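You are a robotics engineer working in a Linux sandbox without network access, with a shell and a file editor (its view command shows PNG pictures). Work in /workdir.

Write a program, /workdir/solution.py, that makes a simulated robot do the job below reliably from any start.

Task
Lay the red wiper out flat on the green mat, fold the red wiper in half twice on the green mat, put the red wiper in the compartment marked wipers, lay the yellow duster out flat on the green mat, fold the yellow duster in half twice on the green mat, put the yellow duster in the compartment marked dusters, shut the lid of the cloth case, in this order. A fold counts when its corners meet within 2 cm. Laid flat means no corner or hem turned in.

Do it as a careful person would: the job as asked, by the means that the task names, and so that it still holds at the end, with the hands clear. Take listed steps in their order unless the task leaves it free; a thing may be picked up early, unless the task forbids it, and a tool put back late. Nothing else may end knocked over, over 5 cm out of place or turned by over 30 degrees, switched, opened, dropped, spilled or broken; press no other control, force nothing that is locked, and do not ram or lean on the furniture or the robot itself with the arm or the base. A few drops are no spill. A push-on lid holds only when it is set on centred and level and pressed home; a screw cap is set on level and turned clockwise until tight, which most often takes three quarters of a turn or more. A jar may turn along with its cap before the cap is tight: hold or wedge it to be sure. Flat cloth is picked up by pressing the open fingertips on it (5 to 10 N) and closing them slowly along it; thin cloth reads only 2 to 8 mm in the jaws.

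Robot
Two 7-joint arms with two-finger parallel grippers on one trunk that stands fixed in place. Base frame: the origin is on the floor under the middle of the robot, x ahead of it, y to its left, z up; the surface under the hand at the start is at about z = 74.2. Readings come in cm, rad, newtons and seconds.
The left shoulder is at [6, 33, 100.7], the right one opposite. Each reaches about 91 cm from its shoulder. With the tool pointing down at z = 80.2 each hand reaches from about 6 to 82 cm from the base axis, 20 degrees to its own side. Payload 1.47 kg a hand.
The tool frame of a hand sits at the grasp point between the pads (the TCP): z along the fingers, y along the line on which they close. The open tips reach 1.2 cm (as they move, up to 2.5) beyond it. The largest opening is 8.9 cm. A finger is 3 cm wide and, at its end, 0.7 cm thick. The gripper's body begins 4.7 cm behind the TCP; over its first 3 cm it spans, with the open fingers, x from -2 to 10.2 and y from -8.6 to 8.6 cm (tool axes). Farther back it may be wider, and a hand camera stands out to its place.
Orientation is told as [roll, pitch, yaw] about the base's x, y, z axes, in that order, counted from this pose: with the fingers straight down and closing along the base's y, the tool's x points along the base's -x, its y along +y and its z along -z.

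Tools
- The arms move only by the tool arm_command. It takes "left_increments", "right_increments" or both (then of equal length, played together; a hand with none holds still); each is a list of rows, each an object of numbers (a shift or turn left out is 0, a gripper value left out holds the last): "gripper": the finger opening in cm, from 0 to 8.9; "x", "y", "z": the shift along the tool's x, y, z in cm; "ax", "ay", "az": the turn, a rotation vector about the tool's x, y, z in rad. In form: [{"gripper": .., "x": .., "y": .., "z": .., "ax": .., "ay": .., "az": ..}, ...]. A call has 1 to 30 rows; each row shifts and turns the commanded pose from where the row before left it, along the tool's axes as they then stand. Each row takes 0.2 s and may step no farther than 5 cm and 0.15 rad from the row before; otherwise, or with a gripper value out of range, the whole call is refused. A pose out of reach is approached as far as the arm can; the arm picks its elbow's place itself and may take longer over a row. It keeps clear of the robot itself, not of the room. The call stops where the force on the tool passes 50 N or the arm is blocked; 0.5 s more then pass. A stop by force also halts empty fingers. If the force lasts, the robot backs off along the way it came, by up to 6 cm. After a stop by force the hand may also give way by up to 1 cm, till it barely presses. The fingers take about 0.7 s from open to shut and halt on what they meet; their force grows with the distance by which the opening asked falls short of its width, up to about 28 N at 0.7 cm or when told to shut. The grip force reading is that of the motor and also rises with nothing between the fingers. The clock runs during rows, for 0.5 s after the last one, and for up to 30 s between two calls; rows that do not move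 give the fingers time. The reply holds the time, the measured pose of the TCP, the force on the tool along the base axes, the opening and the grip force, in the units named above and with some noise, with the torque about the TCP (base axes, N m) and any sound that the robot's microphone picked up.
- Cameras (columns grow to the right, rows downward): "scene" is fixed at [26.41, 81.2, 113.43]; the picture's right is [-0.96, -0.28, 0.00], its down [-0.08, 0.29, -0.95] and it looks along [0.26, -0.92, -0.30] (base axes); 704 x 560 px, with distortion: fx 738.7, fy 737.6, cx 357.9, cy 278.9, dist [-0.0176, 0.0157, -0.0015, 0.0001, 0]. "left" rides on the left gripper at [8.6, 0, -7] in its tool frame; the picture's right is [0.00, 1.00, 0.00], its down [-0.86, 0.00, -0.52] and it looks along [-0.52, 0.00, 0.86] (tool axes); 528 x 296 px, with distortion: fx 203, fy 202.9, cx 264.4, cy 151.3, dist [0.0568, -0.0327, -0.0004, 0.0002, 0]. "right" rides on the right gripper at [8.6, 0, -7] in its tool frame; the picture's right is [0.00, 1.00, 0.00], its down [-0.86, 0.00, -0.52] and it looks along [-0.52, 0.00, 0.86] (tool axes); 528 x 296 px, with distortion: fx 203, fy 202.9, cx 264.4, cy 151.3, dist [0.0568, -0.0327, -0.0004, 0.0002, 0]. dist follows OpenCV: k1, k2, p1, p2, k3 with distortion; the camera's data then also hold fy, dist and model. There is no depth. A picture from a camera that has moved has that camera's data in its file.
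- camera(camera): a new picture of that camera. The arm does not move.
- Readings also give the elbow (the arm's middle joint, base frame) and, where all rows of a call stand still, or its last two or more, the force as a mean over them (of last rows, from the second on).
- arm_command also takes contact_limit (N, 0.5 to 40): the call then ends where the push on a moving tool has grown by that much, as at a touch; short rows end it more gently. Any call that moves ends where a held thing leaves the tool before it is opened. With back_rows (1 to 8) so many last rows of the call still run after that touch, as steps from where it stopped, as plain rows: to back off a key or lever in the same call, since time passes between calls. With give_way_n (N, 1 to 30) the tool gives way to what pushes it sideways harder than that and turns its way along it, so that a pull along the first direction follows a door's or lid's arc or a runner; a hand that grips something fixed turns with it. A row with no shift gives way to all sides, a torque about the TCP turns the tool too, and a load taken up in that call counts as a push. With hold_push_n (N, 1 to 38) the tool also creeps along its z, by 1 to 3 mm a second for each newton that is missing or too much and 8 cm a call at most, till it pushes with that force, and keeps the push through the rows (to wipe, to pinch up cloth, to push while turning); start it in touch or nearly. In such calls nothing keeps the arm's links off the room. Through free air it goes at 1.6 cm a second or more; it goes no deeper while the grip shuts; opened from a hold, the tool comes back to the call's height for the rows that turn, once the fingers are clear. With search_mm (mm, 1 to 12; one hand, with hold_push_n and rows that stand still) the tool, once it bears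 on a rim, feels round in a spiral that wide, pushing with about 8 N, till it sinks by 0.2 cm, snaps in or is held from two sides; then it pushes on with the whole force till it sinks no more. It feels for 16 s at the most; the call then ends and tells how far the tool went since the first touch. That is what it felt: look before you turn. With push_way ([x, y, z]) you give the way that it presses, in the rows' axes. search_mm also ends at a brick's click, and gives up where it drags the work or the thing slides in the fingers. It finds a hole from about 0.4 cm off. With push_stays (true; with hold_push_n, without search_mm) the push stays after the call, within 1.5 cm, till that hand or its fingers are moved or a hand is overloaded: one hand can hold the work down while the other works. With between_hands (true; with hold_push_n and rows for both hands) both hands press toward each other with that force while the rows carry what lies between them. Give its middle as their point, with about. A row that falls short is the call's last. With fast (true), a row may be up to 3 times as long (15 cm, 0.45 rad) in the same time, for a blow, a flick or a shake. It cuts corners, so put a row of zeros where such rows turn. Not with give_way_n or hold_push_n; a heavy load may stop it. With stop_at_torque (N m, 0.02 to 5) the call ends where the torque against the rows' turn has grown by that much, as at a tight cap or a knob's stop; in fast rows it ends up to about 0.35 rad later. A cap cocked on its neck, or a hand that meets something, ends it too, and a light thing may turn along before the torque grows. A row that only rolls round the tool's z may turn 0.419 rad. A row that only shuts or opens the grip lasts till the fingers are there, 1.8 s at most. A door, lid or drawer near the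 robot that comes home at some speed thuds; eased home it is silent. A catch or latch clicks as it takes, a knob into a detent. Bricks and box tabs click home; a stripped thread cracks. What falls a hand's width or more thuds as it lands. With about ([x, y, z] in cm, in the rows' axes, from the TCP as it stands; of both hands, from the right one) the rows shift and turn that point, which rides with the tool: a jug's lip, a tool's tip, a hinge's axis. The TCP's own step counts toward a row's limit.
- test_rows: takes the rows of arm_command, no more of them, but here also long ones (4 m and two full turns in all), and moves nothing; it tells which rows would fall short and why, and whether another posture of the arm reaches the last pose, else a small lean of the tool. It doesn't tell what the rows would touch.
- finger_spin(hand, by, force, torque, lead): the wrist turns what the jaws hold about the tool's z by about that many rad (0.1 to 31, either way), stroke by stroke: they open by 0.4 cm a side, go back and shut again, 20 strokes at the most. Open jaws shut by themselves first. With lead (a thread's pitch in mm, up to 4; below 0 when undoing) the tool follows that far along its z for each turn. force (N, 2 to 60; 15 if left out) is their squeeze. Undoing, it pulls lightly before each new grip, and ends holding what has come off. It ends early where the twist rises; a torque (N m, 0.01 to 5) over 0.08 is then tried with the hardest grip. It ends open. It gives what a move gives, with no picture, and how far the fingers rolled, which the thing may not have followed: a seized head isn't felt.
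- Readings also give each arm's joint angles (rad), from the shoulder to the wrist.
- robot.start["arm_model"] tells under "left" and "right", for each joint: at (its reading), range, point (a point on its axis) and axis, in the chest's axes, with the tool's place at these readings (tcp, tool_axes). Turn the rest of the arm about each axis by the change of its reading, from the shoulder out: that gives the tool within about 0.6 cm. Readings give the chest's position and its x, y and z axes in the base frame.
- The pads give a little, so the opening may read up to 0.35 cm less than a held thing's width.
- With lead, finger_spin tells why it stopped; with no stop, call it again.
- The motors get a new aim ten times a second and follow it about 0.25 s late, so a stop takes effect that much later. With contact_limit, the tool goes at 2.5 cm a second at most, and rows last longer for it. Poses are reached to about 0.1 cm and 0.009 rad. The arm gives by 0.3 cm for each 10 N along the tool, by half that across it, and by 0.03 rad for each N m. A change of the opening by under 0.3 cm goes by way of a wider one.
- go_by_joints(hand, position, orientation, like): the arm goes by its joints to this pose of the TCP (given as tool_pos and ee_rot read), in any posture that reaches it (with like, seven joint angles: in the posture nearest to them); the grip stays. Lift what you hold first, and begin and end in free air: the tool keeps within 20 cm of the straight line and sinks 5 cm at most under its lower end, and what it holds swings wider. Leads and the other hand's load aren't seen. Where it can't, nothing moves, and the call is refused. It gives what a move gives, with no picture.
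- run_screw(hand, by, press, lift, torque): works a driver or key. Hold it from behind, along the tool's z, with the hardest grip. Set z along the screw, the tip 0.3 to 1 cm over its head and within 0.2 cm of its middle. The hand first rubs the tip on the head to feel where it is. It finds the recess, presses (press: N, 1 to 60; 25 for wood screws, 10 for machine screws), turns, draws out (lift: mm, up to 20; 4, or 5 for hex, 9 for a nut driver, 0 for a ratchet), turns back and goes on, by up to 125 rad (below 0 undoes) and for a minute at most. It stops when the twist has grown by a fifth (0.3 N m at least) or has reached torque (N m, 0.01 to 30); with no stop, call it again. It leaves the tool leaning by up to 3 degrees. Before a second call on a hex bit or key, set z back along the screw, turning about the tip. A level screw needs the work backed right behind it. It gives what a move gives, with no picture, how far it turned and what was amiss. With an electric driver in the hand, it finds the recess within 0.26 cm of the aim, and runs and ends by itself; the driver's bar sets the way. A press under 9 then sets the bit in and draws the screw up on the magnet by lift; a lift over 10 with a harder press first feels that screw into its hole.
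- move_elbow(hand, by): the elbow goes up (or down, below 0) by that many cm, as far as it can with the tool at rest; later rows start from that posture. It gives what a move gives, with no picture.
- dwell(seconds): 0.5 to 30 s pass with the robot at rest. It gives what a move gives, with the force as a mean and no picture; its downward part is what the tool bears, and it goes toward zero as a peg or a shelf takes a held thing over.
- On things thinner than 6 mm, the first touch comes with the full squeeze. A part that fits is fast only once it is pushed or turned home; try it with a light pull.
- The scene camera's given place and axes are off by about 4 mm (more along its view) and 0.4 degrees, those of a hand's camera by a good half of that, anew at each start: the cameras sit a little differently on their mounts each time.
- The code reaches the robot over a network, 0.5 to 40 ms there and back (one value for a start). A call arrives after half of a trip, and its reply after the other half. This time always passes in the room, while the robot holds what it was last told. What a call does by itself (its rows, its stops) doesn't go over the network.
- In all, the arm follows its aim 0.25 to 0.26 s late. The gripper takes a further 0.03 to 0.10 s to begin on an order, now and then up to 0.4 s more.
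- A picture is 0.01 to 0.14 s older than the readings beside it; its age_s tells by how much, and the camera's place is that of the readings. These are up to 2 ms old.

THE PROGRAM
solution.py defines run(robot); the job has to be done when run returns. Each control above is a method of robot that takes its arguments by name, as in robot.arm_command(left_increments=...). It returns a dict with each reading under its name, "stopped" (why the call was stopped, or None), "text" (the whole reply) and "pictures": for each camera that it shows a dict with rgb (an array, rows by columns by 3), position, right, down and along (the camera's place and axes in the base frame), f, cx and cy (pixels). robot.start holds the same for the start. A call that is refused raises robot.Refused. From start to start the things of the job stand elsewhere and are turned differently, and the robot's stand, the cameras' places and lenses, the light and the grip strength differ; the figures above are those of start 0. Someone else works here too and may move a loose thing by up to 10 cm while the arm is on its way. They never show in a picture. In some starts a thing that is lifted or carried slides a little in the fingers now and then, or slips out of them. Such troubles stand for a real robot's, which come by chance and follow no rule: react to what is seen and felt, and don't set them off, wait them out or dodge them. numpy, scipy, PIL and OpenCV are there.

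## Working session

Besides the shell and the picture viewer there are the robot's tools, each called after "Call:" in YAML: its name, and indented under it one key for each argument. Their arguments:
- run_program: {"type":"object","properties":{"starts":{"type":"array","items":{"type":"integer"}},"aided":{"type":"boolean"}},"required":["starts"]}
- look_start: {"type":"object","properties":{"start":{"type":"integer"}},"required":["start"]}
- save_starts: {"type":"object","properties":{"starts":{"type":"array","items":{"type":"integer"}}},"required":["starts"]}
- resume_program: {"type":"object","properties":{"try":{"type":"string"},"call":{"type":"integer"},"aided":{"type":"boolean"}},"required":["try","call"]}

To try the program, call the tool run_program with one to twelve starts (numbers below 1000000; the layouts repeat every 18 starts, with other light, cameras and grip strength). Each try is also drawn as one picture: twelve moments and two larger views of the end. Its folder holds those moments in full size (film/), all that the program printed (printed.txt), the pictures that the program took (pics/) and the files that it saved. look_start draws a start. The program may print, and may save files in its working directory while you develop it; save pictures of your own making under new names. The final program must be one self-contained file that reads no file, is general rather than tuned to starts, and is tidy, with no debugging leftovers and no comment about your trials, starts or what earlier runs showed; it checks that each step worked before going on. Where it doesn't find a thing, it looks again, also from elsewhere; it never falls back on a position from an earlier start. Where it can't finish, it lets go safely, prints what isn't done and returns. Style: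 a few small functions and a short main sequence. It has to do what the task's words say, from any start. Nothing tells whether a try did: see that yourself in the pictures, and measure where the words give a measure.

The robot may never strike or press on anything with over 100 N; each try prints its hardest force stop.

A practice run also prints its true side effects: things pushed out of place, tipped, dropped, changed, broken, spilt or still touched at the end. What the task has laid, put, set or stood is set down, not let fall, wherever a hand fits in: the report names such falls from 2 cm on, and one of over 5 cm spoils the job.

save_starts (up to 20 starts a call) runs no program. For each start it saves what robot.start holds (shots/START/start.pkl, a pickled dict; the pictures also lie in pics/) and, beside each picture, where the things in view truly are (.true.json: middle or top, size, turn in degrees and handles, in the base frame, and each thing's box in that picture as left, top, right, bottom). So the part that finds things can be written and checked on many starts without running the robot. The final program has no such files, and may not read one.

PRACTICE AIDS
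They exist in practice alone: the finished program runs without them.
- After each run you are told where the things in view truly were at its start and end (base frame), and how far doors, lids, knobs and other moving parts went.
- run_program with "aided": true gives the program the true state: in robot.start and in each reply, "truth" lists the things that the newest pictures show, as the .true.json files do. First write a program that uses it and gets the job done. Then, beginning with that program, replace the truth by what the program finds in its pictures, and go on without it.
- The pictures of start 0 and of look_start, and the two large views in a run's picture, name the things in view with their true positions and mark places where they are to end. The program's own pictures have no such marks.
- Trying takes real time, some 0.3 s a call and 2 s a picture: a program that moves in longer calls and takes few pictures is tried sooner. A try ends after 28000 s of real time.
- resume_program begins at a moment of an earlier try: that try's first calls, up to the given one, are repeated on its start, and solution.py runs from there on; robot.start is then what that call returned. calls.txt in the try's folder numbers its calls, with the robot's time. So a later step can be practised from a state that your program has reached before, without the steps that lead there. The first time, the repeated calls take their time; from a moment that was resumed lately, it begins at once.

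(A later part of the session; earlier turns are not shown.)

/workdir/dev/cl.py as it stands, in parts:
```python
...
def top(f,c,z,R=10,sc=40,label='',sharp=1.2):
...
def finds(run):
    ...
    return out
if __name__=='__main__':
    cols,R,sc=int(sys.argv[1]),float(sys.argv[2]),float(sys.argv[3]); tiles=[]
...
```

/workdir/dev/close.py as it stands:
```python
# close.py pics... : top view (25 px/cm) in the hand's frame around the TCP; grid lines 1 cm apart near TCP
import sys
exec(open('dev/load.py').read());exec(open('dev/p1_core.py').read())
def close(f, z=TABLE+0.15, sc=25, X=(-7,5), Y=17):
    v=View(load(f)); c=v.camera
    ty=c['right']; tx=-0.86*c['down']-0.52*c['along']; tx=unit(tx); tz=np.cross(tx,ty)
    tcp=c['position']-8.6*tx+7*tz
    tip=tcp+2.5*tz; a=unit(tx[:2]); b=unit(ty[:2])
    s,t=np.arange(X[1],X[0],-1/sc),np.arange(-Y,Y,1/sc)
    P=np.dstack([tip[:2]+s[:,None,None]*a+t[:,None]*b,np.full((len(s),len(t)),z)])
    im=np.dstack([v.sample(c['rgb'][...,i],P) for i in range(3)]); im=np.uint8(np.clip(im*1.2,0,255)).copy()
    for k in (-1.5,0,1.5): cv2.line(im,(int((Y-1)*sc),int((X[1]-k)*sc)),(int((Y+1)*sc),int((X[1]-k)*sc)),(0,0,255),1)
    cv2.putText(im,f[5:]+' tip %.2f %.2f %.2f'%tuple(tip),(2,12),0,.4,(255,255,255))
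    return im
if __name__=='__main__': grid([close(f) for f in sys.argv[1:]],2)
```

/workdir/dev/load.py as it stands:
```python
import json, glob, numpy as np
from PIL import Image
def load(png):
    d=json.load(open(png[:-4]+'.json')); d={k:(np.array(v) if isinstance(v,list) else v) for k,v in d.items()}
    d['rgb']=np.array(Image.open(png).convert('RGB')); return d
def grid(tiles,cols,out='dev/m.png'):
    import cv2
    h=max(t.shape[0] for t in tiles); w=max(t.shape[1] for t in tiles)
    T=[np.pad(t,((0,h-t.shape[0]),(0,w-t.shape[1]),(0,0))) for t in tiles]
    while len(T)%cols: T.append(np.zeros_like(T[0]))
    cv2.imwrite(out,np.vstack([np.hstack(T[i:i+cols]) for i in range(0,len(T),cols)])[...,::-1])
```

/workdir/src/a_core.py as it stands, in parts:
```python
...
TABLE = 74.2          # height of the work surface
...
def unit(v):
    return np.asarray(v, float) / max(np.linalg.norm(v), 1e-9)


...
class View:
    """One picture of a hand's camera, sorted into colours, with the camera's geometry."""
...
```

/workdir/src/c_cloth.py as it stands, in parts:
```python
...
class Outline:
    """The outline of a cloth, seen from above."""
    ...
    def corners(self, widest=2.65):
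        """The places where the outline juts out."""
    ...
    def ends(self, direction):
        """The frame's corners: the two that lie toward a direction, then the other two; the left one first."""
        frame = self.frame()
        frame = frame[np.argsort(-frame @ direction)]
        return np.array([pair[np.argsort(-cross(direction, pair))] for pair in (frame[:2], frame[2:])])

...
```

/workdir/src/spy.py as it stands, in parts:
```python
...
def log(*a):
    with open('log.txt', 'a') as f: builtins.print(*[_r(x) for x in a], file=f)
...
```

View /workdir/dev/m.png

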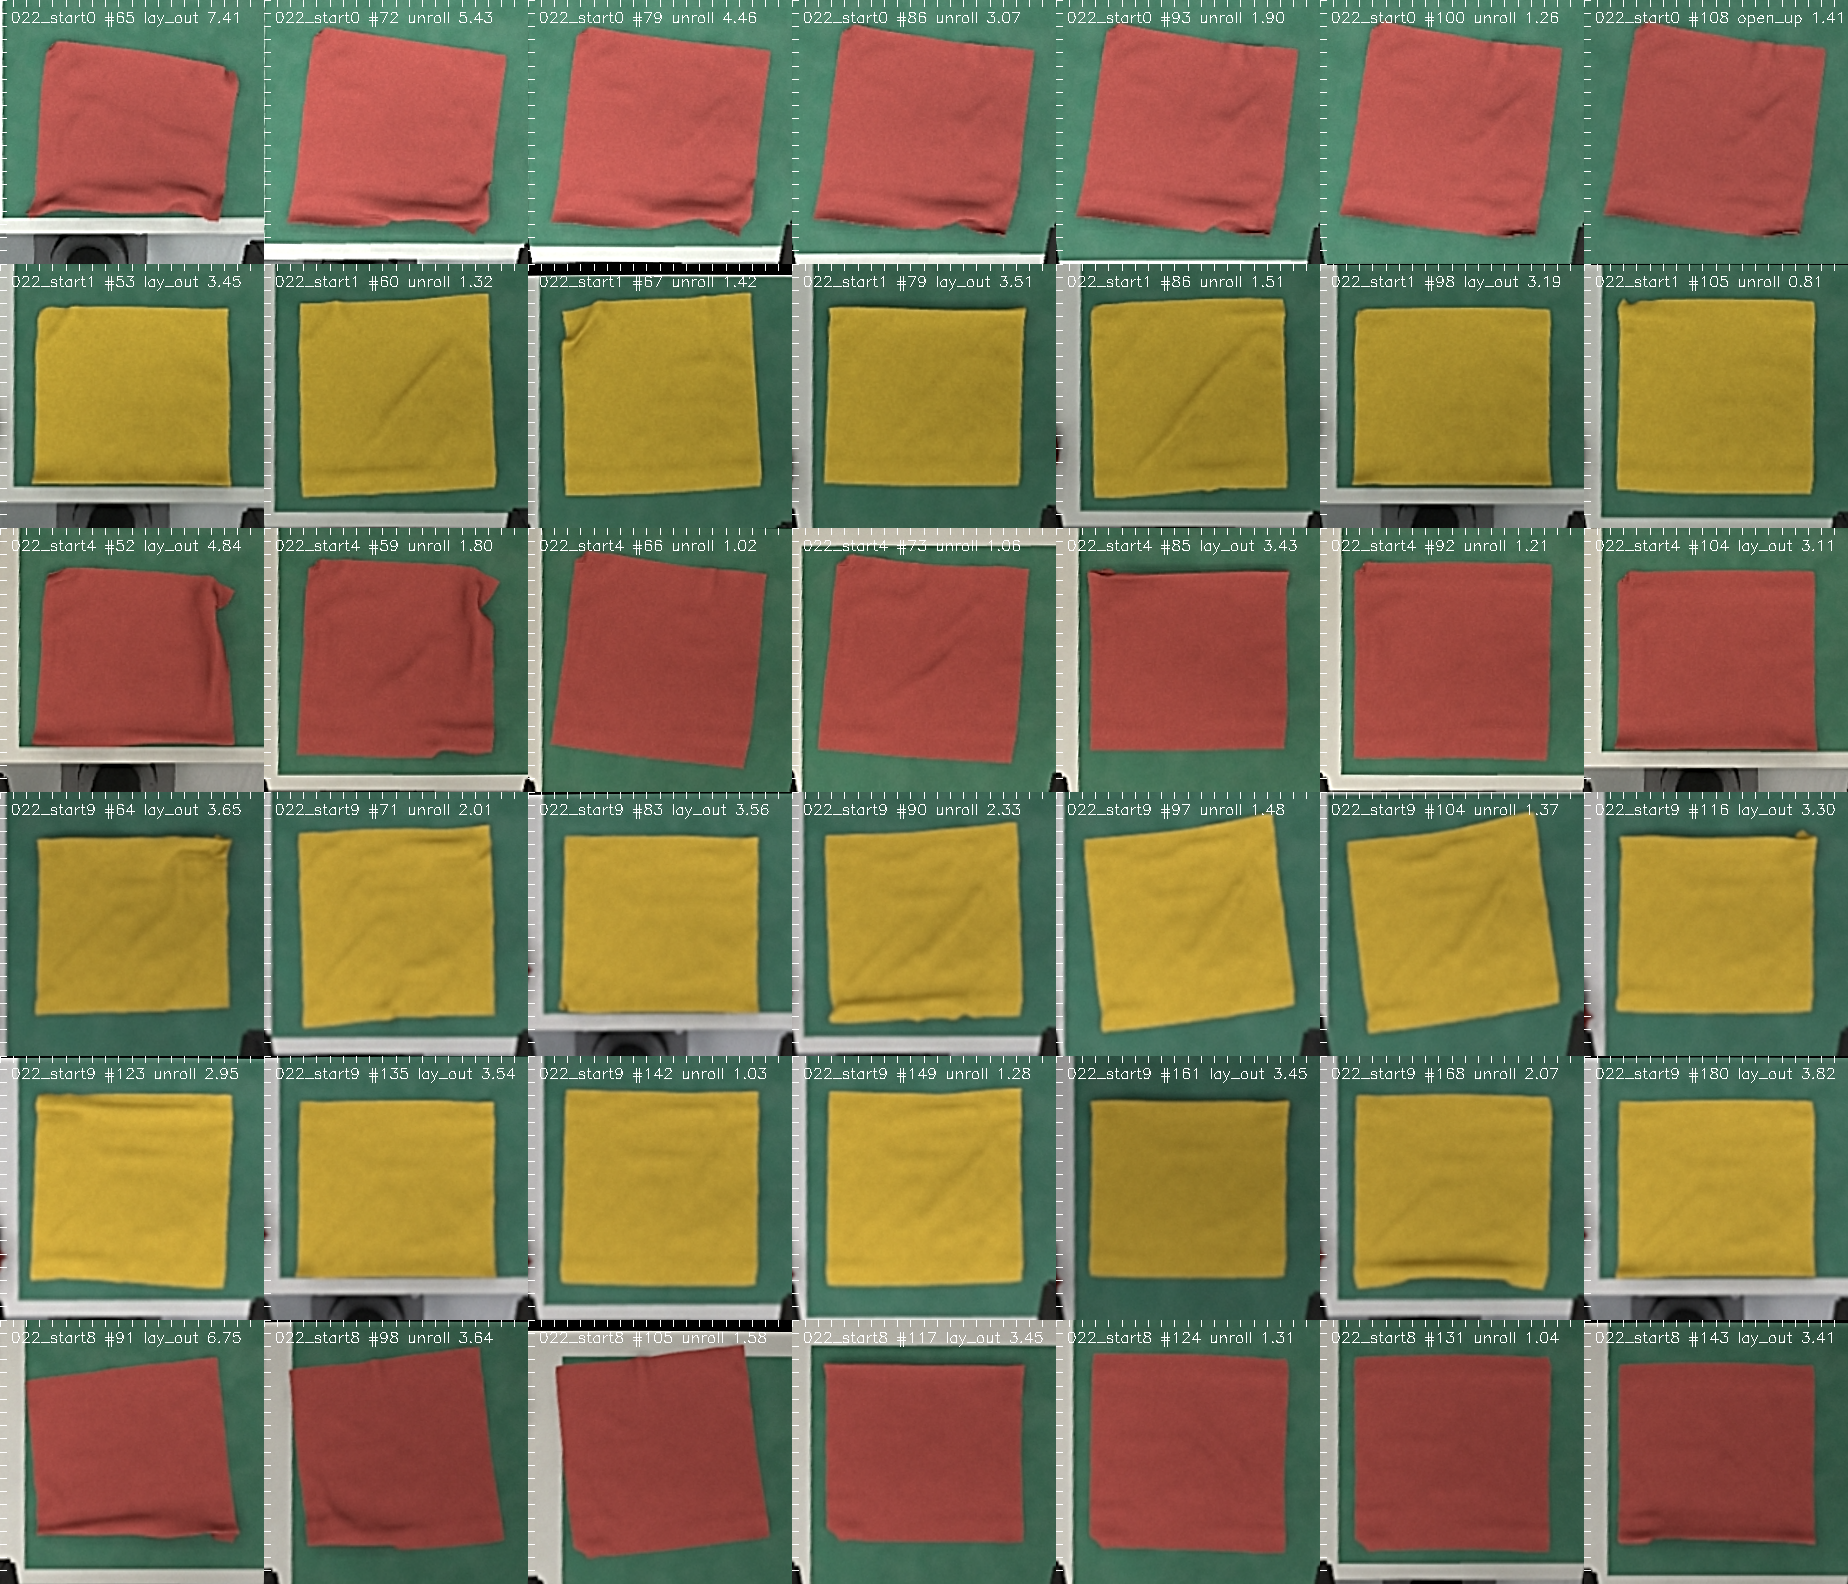

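```bash
cd /workdir; cat > dev/corners.py <<'EOF'
# corners.py spec... : zoom on the four corners of find_cloth pictures
import sys; A=sys.argv[1:]
exec(open('/workdir/dev/cl.py').read().split("if __name__")[0]); exec(open('/workdir/src/b_case.py').read()); exec(open('/workdir/src/c_cloth.py').read())
tiles=[]
for spec in A:
    run,sel=spec.split(':'); run=run.replace('_','_start'); F=finds(run)
    for k in sel.split(','):
        step,n,pic,c,flaw=[f for f in F if f[1]==k][0]
        v=View(load(pic)); o=min((Outline(v,col,TABLE+.3) for col in ('red','yellow')),key=lambda o: np.linalg.norm(o.middle-c) if o.found else 1e9)
        for p in o.ends(np.array([1.,0])).reshape(-1,2): tiles.append(top(pic,p+2*unit(c-p),TABLE+.3,4.5,24,f'{run[4:]} #{n} {np.linalg.norm(o.edge-p,axis=1).min():.2f}',.5))
grid(tiles,8,'/workdir/dev/m.png')
EOF
python3 dev/corners.py 022_4:52,66,85,104,113 022_0:100 022_1:53,60,107 022_6:88 022_7:87 022_8:124
```

```text
(no output)
```

View /workdir/dev/m.png

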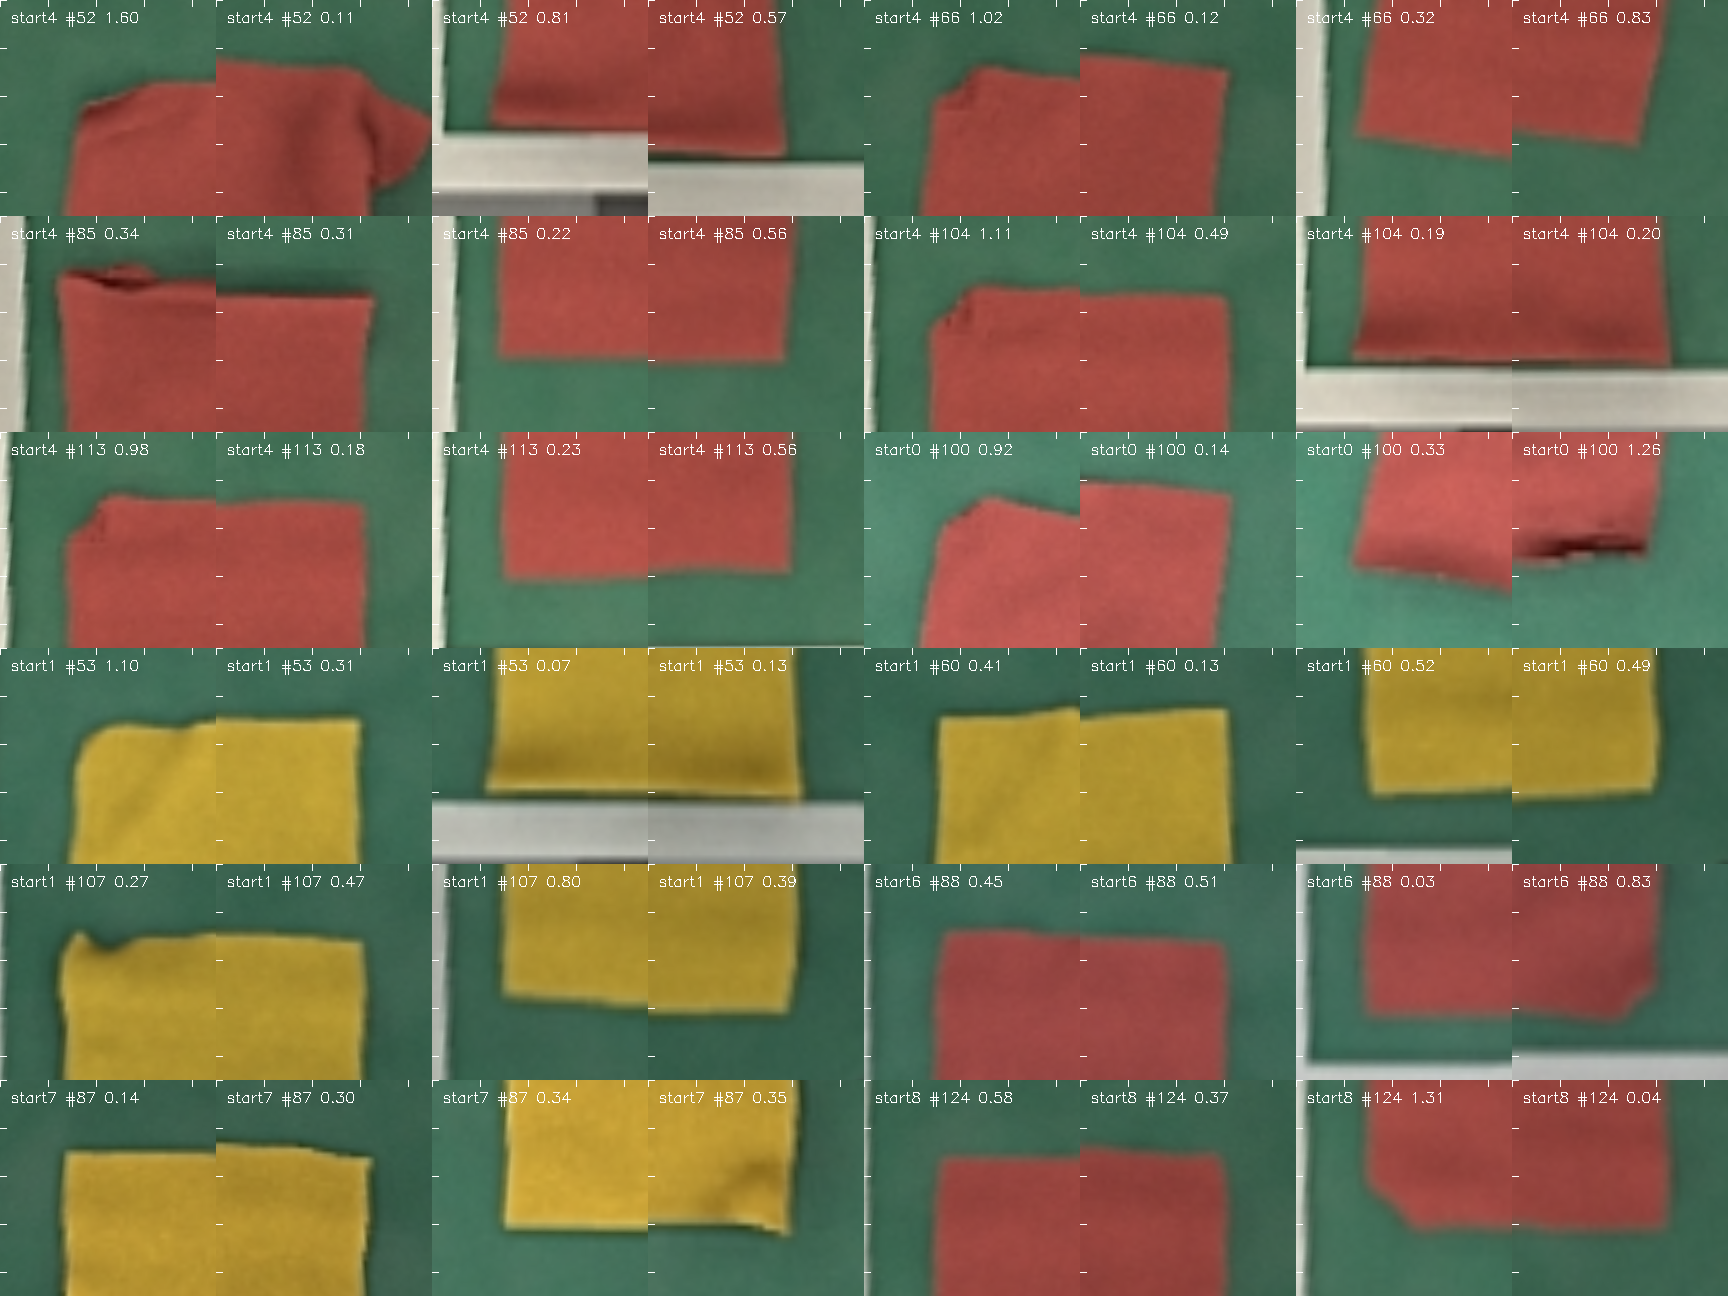

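```bash
cd /workdir
for s in 1 4 6 9; do echo "--- $s"; sed -n '/>> fold_first/,/>> shut_lid/p' runs/022_start$s/log.txt | awk '/>> carry_case/{c=1} /== find_cloth/{c=0} !c' | grep -v "true_up\|fit_case" | sed 's/ real=[0-9]*//; s/ f=\[[^]]*\]//g; s/ j7=[-0-9.]*//g; s/pics\///' | cut -c1-135 | head -75 | tr '\n' '|' | sed 's/ t=[0-9.]*//g' ; echo; done | cut -c1-6500 | head -4
```

```text
--- 1
>> fold_first|#106 l:[38.12, 42.06, 110.23] w=2.01 r:[45.6, -5.18, 108.75] w=8.88 |#107 pic 138_right.png [45.6, -5.18, 108.75, 3.14, 0.34, 0.01] 8.88|== find_cloth area=855 whole=True mid=[51.32, -5.3] size=[29.0, 29.19] flaw=0.80|#108 l:[50.75, 7.16, 80.79] w=3.99 r:[50.76, -17.73, 80.48] w=3.99 |#109 pic 140_left.png [50.75, 7.16, 80.79, 1.57, 0.0, -0.01] 3.99|== find_edge [[51.3, 8.88], [-1.0, 0.01], 26.9]|#110 pic 141_right.png [50.76, -17.73, 80.48, 1.57, -0.0, -0.0] 3.99|== find_edge [[51.15, -20.9], [1.0, -0.01], 28.4]|#111 l:[50.85, 6.92, 76.96] w=3.99 r:[50.63, -19.04, 76.97] w=3.99 |#112 l:[50.86, 6.79, 76.85] w=0.86 r:[50.7, -18.96, 76.84] w=0.31 |#113 l:[50.72, 6.91, 78.85] w=0.16 r:[50.51, -18.98, 78.93] w=0.23 |>> fold_down|#114 l:[34.33, -6.32, 93.24] w=0.16 r:[56.77, -19.36, 93.22] w=0.23 |#115 l:[42.33, 7.44, 77.71] w=0.16 r:[64.67, -5.6, 77.53] w=0.23 |#116 l:[42.35, 7.47, 77.8] w=1.96 r:[64.66, -5.6, 77.53] w=2.04 |#117 l:[43.61, 10.08, 87.3] w=1.96 r:[66.05, -2.6, 87.66] w=2.04 |>> fold_second|#118 l:[38.04, 42.08, 110.14] w=1.96 r:[45.15, -3.64, 102.84] w=2.04 |#119 r:[45.18, -3.65, 102.84] w=8.89 |#120 pic 153_right.png [45.18, -3.65, 102.84, 3.14, 0.35, -0.0] 8.89|== find_cloth area=444 whole=True mid=[49.81, -4.32] size=[29.88, 14.61] flaw=15.32|#121 r:[47.67, -7.74, 80.36] w=4.37 |#122 pic 155_right.png [47.67, -7.74, 80.36, 1.03, -0.0, -0.0] 4.37|== find_edge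 [[46.72, -11.76], [0.89, -0.46], 29.6]|== bared_width 1.35|#123 r:[48.51, -9.01, 76.96] w=4.37 |#124 r:[49.08, -8.13, 76.79] w=4.43 |#125 r:[47.7, -7.77, 80.32] w=4.37 |#126 pic 160_right.png [47.7, -7.77, 80.32, 1.03, 0.01, 0.01] 4.37|== find_edge [[46.74, -11.74], [0.89, -0.46], 29.6]|== bared_width 2.0|#127 r:[47.31, -12.03, 80.66] w=4.37 |#128 l:[53.31, 1.11, 80.43] w=4.33 |#129 pic 163_left.png [53.31, 1.11, 80.43, 4.17, 0.0, 0.01] 4.33|== find_edge [[53.54, 2.0], [-0.89, 0.45], 27.8]|#130 l:[53.84, 1.22, 77.19] w=4.33 r:[47.3, -11.88, 76.95] w=4.37 |#131 l:[53.97, 1.09, 76.9] w=0.73 r:[47.34, -11.63, 76.83] w=0.35 |#132 r:[47.21, -11.96, 76.91] w=0.23 |#133 r:[47.1, -12.15, 76.81] w=4.02 |#134 r:[48.17, -10.4, 78.04] w=4.02 |#135 r:[48.27, -10.4, 77.1] w=4.02 |#136 r:[47.34, -12.02, 76.83] w=4.02 |#137 r:[47.72, -11.28, 77.22] w=4.02 |#138 l:[53.98, 1.09, 76.9] w=0.73 r:[47.72, -11.27, 77.24] w=0.33 |#139 l:[53.78, 1.17, 78.75] w=0.18 r:[47.63, -11.22, 79.35] w=0.33 |>> fold_down|#140 l:[59.05, 9.72, 93.47] w=0.18 r:[58.91, -4.13, 93.16] w=0.33 |#141 l:[42.93, 9.78, 77.39] w=0.18 r:[42.81, -3.93, 77.78] w=0.33 |#142 l:[42.91, 9.8, 77.34] w=2.0 r:[42.78, -3.86, 77.87] w=2.05 |#143 l:[40.03, 9.64, 87.79] w=2.0 r:[40.33, -4.36, 87.33] w=2.05 |>> stow|#144 l:[38.16, 42.12, 110.15] w=2.0 r:[41.71, 2.92, 90.75] w=2.05 |#145 r:[41.71, 2.9, 90.75] w=8.89 |#146 pic 182_right.png [41.71, 2.9, 90.75, 3.14, 0.35, -0.0] 8.89|== find_cloth area=229 whole=True mid=[47.83, 3.06] size=[15.45, 14.91] flaw=17.09|#147 l:[37.97, 41.92, 110.11] w=2.0 r:[50.3, -55.22, 114.58] w=8.89 |#148 pic 184_right.png [50.3, -55.22, 114.58, 3.14, 0.35, -0.0] 8.89|== find_cloth area=230 whole=True mid=[47.86, 3.04] size=[15.46, 14.98] flaw=17.01|#164 l:[40.8, 9.03, 81.48] w=3.81 r:[41.47, -3.6, 81.54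] w=3.78 |#165 pic 203_left.png [40.8, 9.03, 81.48, 4.77, 0.1, -0.06] 3.81|== find_edge [[46.56, 10.61], [-0.98, -0.21], 13.1]|#166 pic 204_right.png [41.47, -3.6, 81.54, 1.63, 0.1, 0.08] 3.78|== find_edge [[48.35, -5.02], [1.0, -0.04], 14.8]|#167 l:[40.98, 8.61, 77.56] w=3.81 r:[41.85, -4.04, 77.4] w=3.78 |#168 l:[42.89, 8.45, 76.92] w=0.68 r:[43.69, -3.67, 77.14] w=0.8 |#169 l:[43.0, 8.68, 79.02] w=0.32 r:[43.82, -3.9, 79.33] w=0.6 |#170 l:[50.96, 9.0, 96.9] w=0.32 r:[51.82, -3.47, 96.64] w=0.6 |#171 l:[50.19, -10.89, 96.72] w=0.32 r:[49.84, -23.5, 96.65] w=0.48 |#172 l:[39.8, -10.85, 78.3] w=0.32 r:[40.05, -23.4, 78.29] w=0.53 |#173 l:[39.69, -10.84, 78.11] w=2.06 r:[40.15, -23.42, 78.43] w=2.03 |#174 l:[38.07, -10.79, 87.62] w=2.06 r:[37.68, -23.54, 87.67] w=2.03 |#175 l:[38.15, 41.94, 110.27] w=2.06 r:[39.49, -17.12, 98.54] w=2.03 |#176 r:[39.47, -17.12, 98.56] w=8.86 |#177 pic 216_right.png [39.47, -17.12, 98.56, 3.14, 0.35, -0.0] 8.86|
--- 4
>> fold_first|#112 l:[38.06, 41.95, 110.18] w=2.02 r:[44.91, -5.61, 108.7] w=8.89 |#113 pic 145_right.png [44.91, -5.61, 108.7, 3.14, 0.35, 0.0] 8.89|== find_cloth area=879 whole=True mid=[50.57, -5.59] size=[29.51, 29.45] flaw=0.98|#114 l:[49.91, 6.99, 80.54] w=4.07 r:[50.13, -18.34, 80.4] w=4.0 |#115 pic 147_left.png [49.91, 6.99, 80.54, 1.57, 0.0, -0.0] 4.07|== find_edge [[50.86, 9.6], [-1.0, 0.0], 30.8]|#116 pic 148_right.png [50.13, -18.34, 80.4, 1.58, -0.0, -0.01] 4.0|== find_edge [[50.88, -20.5], [1.0, 0.01], 29.6]|#117 l:[50.44, 7.63, 77.05] w=4.07 r:[50.35, -18.57, 77.03] w=4.0 |#118 l:[50.61, 7.49, 76.84] w=0.29 r:[50.42, -18.48, 76.84] w=0.27 |#119 l:[50.4, 7.65, 78.93] w=0.29 r:[50.28, -18.48, 79.03] w=0.27 |>> fold_down|#120 l:[34.17, -6.45, 93.07] w=0.29 r:[56.92, -19.5, 93.14] w=0.26 |#121 l:[42.19, 7.46, 77.5]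 w=0.29 r:[64.74, -5.72, 77.51] w=0.3 |#122 l:[42.19, 7.48, 77.49] w=2.0 r:[64.73, -5.68, 77.52] w=1.97 |#123 l:[43.68, 9.9, 87.7] w=2.0 r:[66.45, -3.07, 87.81] w=1.97 |>> fold_second|#124 l:[38.12, 42.08, 110.34] w=2.0 r:[45.02, -3.87, 102.58] w=1.97 |#125 r:[45.03, -3.87, 102.59] w=8.84 |#126 pic 160_right.png [45.03, -3.87, 102.59, 3.14, 0.35, -0.0] 8.84|== find_cloth area=445 whole=True mid=[50.49, -4.59] size=[29.68, 14.74] flaw=14.98|#127 r:[48.67, -8.03, 80.49] w=4.4 |#128 pic 162_right.png [48.67, -8.03, 80.49, 1.05, -0.0, -0.0] 4.4|== find_edge [[46.52, -11.19], [0.86, -0.5], 30.5]|== bared_width 0.0|#129 r:[47.41, -9.38, 76.97] w=4.4 |#130 r:[48.66, -7.43, 76.81] w=4.4 |#131 r:[48.5, -7.99, 80.27] w=4.4 |#132 pic 166_right.png [48.5, -7.99, 80.27, 1.06, -0.0, 0.0] 4.4|== find_edge [[46.7, -11.17], [0.86, -0.51], 29.6]|== bared_width 1.65|#133 r:[46.01, -10.95, 80.54] w=4.4 |#134 l:[53.4, 1.43, 80.66] w=4.4 |#135 pic 170_left.png [53.4, 1.43, 80.66, 4.19, -0.0, 0.0] 4.4|== find_edge [[54.26, 2.19], [-0.87, 0.49], 30.5]|#136 l:[53.49, 1.99, 77.04] w=4.4 r:[46.12, -11.23, 77.11] w=4.4 |#137 l:[53.82, 1.91, 76.88] w=0.67 r:[46.48, -11.19, 76.82] w=0.23 |#138 r:[45.91, -11.06, 76.85] w=0.23 |#139 r:[45.81, -11.14, 76.85] w=3.99 |#140 r:[46.93, -9.63, 77.8] w=3.99 |#141 r:[47.01, -9.47, 77.25] w=3.99 |#142 r:[46.26, -10.9, 76.87] w=3.99 |#143 r:[46.63, -9.95, 77.26] w=3.99 |#144 l:[53.81, 1.89, 76.89] w=0.67 r:[46.64, -9.96, 77.27] w=0.37 |#145 l:[53.57, 2.08, 78.91] w=0.2 r:[46.69, -10.01, 79.42] w=0.37 |>> fold_down|#146 l:[35.89, 9.55, 93.15] w=0.2 r:[35.99, -4.38, 93.1] w=0.37 |#147 l:[52.01, 9.48, 77.47] w=0.2 r:[51.92, -4.18, 77.81] w=0.44 |#148 l:[52.01, 9.51, 77.48] w=1.99 r:[51.88, -4.15, 78.02] w=1.94 |#149 l:[55.02, 9.58, 87.71] w=1.99 r:[55.08, -4.5, 87.24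] w=1.94 |>> stow|#150 l:[38.07, 41.95, 110.33] w=1.99 r:[41.71, 2.57, 90.69] w=1.94 |#151 r:[41.73, 2.56, 90.69] w=8.88 |#152 pic 189_right.png [41.73, 2.56, 90.69, 3.14, 0.35, 0.0] 8.88|== find_cloth area=233 whole=True mid=[46.49, 2.12] size=[15.56, 14.67] flaw=15.51|#153 l:[37.97, 42.06, 110.25] w=1.99 r:[50.12, -56.39, 114.54] w=8.88 |#154 pic 191_right.png [50.12, -56.39, 114.54, 3.14, 0.35, 0.0] 8.88|== find_cloth area=230 whole=True mid=[46.51, 2.04] size=[15.54, 14.61] flaw=15.59|#169 l:[52.78, 8.86, 81.54] w=3.81 r:[53.39, -3.88, 81.4] w=3.75 |#170 pic 208_left.png [52.78, 8.86, 81.54, 4.78, -0.09, -0.08] 3.81|== find_edge [[44.31, 8.84], [-0.99, -0.11], 17.9]|#171 pic 209_right.png [53.39, -3.88, 81.4, 1.64, -0.1, 0.06] 3.75|== find_edge [[47.45, -5.08], [0.99, 0.15], 15.5]|#172 l:[52.37, 9.28, 77.52] w=3.81 r:[54.24, -3.48, 77.42] w=3.75 |#173 l:[50.81, 8.97, 77.07] w=0.48 r:[52.67, -3.48, 77.02] w=0.44 |#174 l:[50.43, 8.91, 79.05] w=0.42 r:[52.27, -3.58, 79.01] w=0.33 |#175 l:[42.54, 8.39, 96.68] w=0.42 r:[44.2, -4.14, 96.61] w=0.33 |#176 l:[40.44, -12.35, 96.77] w=0.42 r:[40.47, -24.96, 96.67] w=0.33 |#177 l:[50.64, -12.38, 78.2] w=0.49 r:[50.77, -25.12, 78.26] w=0.33 |#178 l:[50.54, -12.31, 78.18] w=1.95 r:[50.76, -25.14, 78.26] w=1.99 |#179 l:[52.56, -12.37, 87.74] w=1.95 r:[52.44, -24.92, 87.6] w=1.99 |#180 l:[37.99, 41.89, 110.25] w=1.95 r:[39.84, -18.67, 98.86] w=1.99 |#181 r:[39.83, -18.68, 98.84] w=8.87 |#182 pic 222_right.png [39.83, -18.68, 98.84, 3.14, 0.35, 0.01] 8.87|
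```

```bash
cd /workdir; P=""; for s in 1 4 6 9; do P="$P $(sed -n '/>> fold_second/,/>> shut_lid/p' runs/022_start$s/log.txt | grep -B1 true_up | grep -o 'pics/[0-9a-z_]*.png' | tail -4 | sed "s#^#runs/022_start$s/#")"; done; sed -i 's/sc=25, X=(-7,5), Y=17/sc=14, X=(-9,5), Y=17/; s/argv\[1:\]\],2)/argv[1:]],4)/' dev/close.py; python3 dev/close.py $P
```

```text
(no output)
```

View /workdir/dev/m.png

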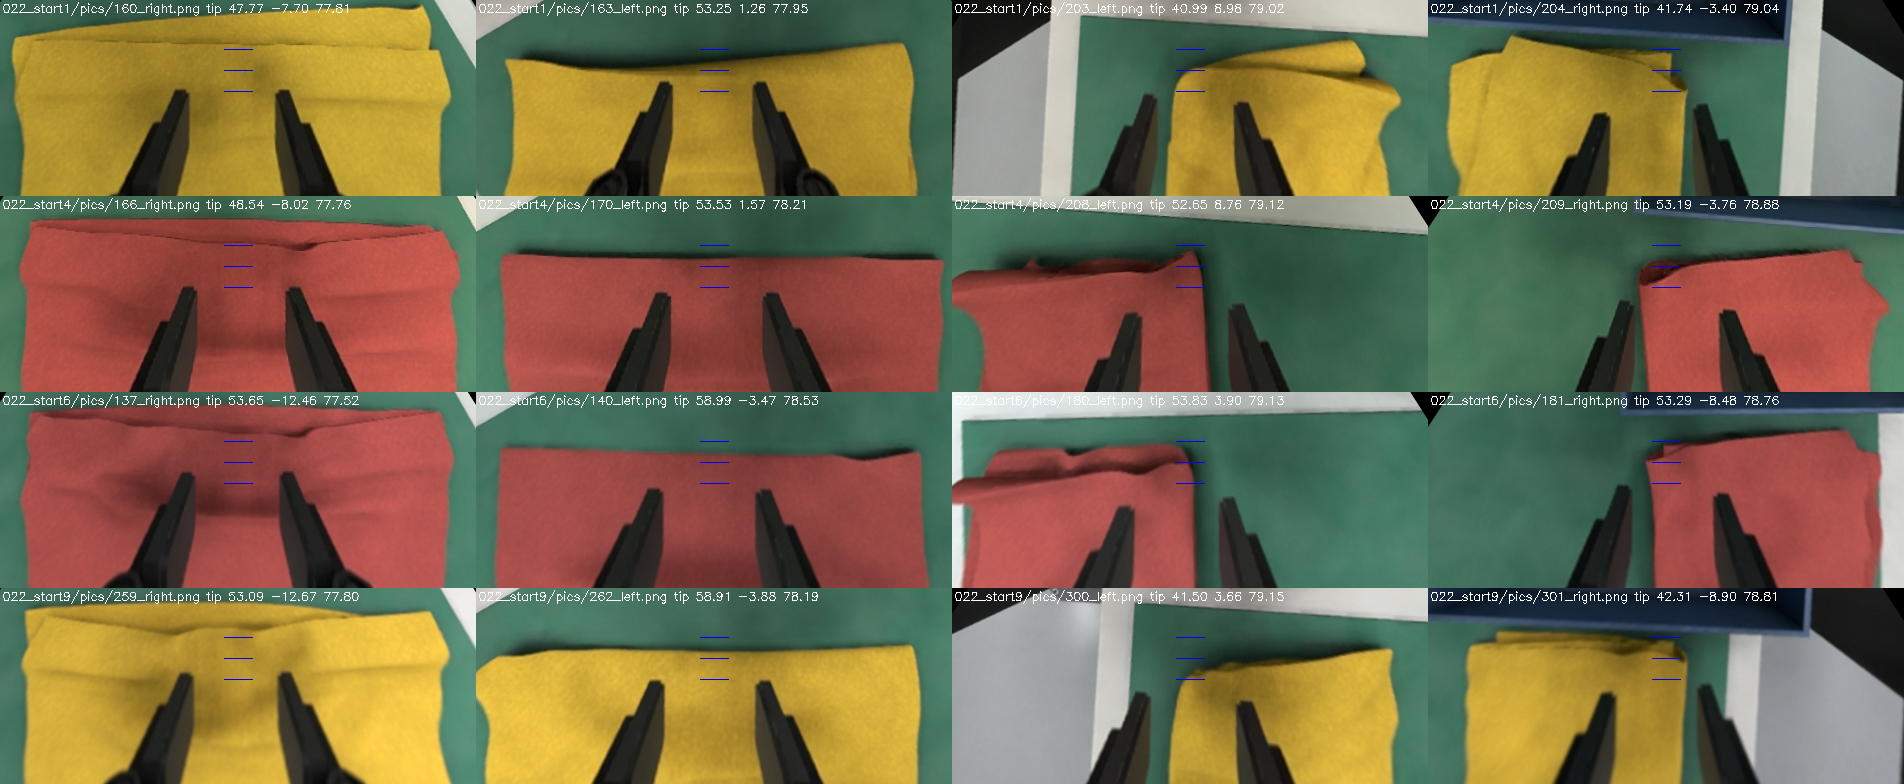

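```bash
cd /workdir; python3 - <<'EOF'
exec(open('dev/load.py').read()); import cv2
fs=['022_start4/pics/166_right','022_start6/pics/137_right','022_start4/pics/209_right','022_start6/pics/180_left','022_start11/pics/'+[l.split()[2][5:-4] for l in open('runs/022_start11/log.txt') if l.startswith('#102 pic')][0],'022_start1/pics/140_left']
T=[]
for f in fs:
    im=np.float32(Image.open('runs/'+f+'.png').convert('RGB')); g=im.mean(-1,keepdims=True)
    im=im+3*(cv2.GaussianBlur(g,(0,0),.8)[...,None]-cv2.GaussianBlur(g,(0,0),5)[...,None])
    T.append(cv2.resize(np.uint8(np.clip(im,0,255)),None,fx=1.8,fy=1.8,interpolation=cv2.INTER_CUBIC))
grid(T,2)
EOF
```

```text
(no output)
```

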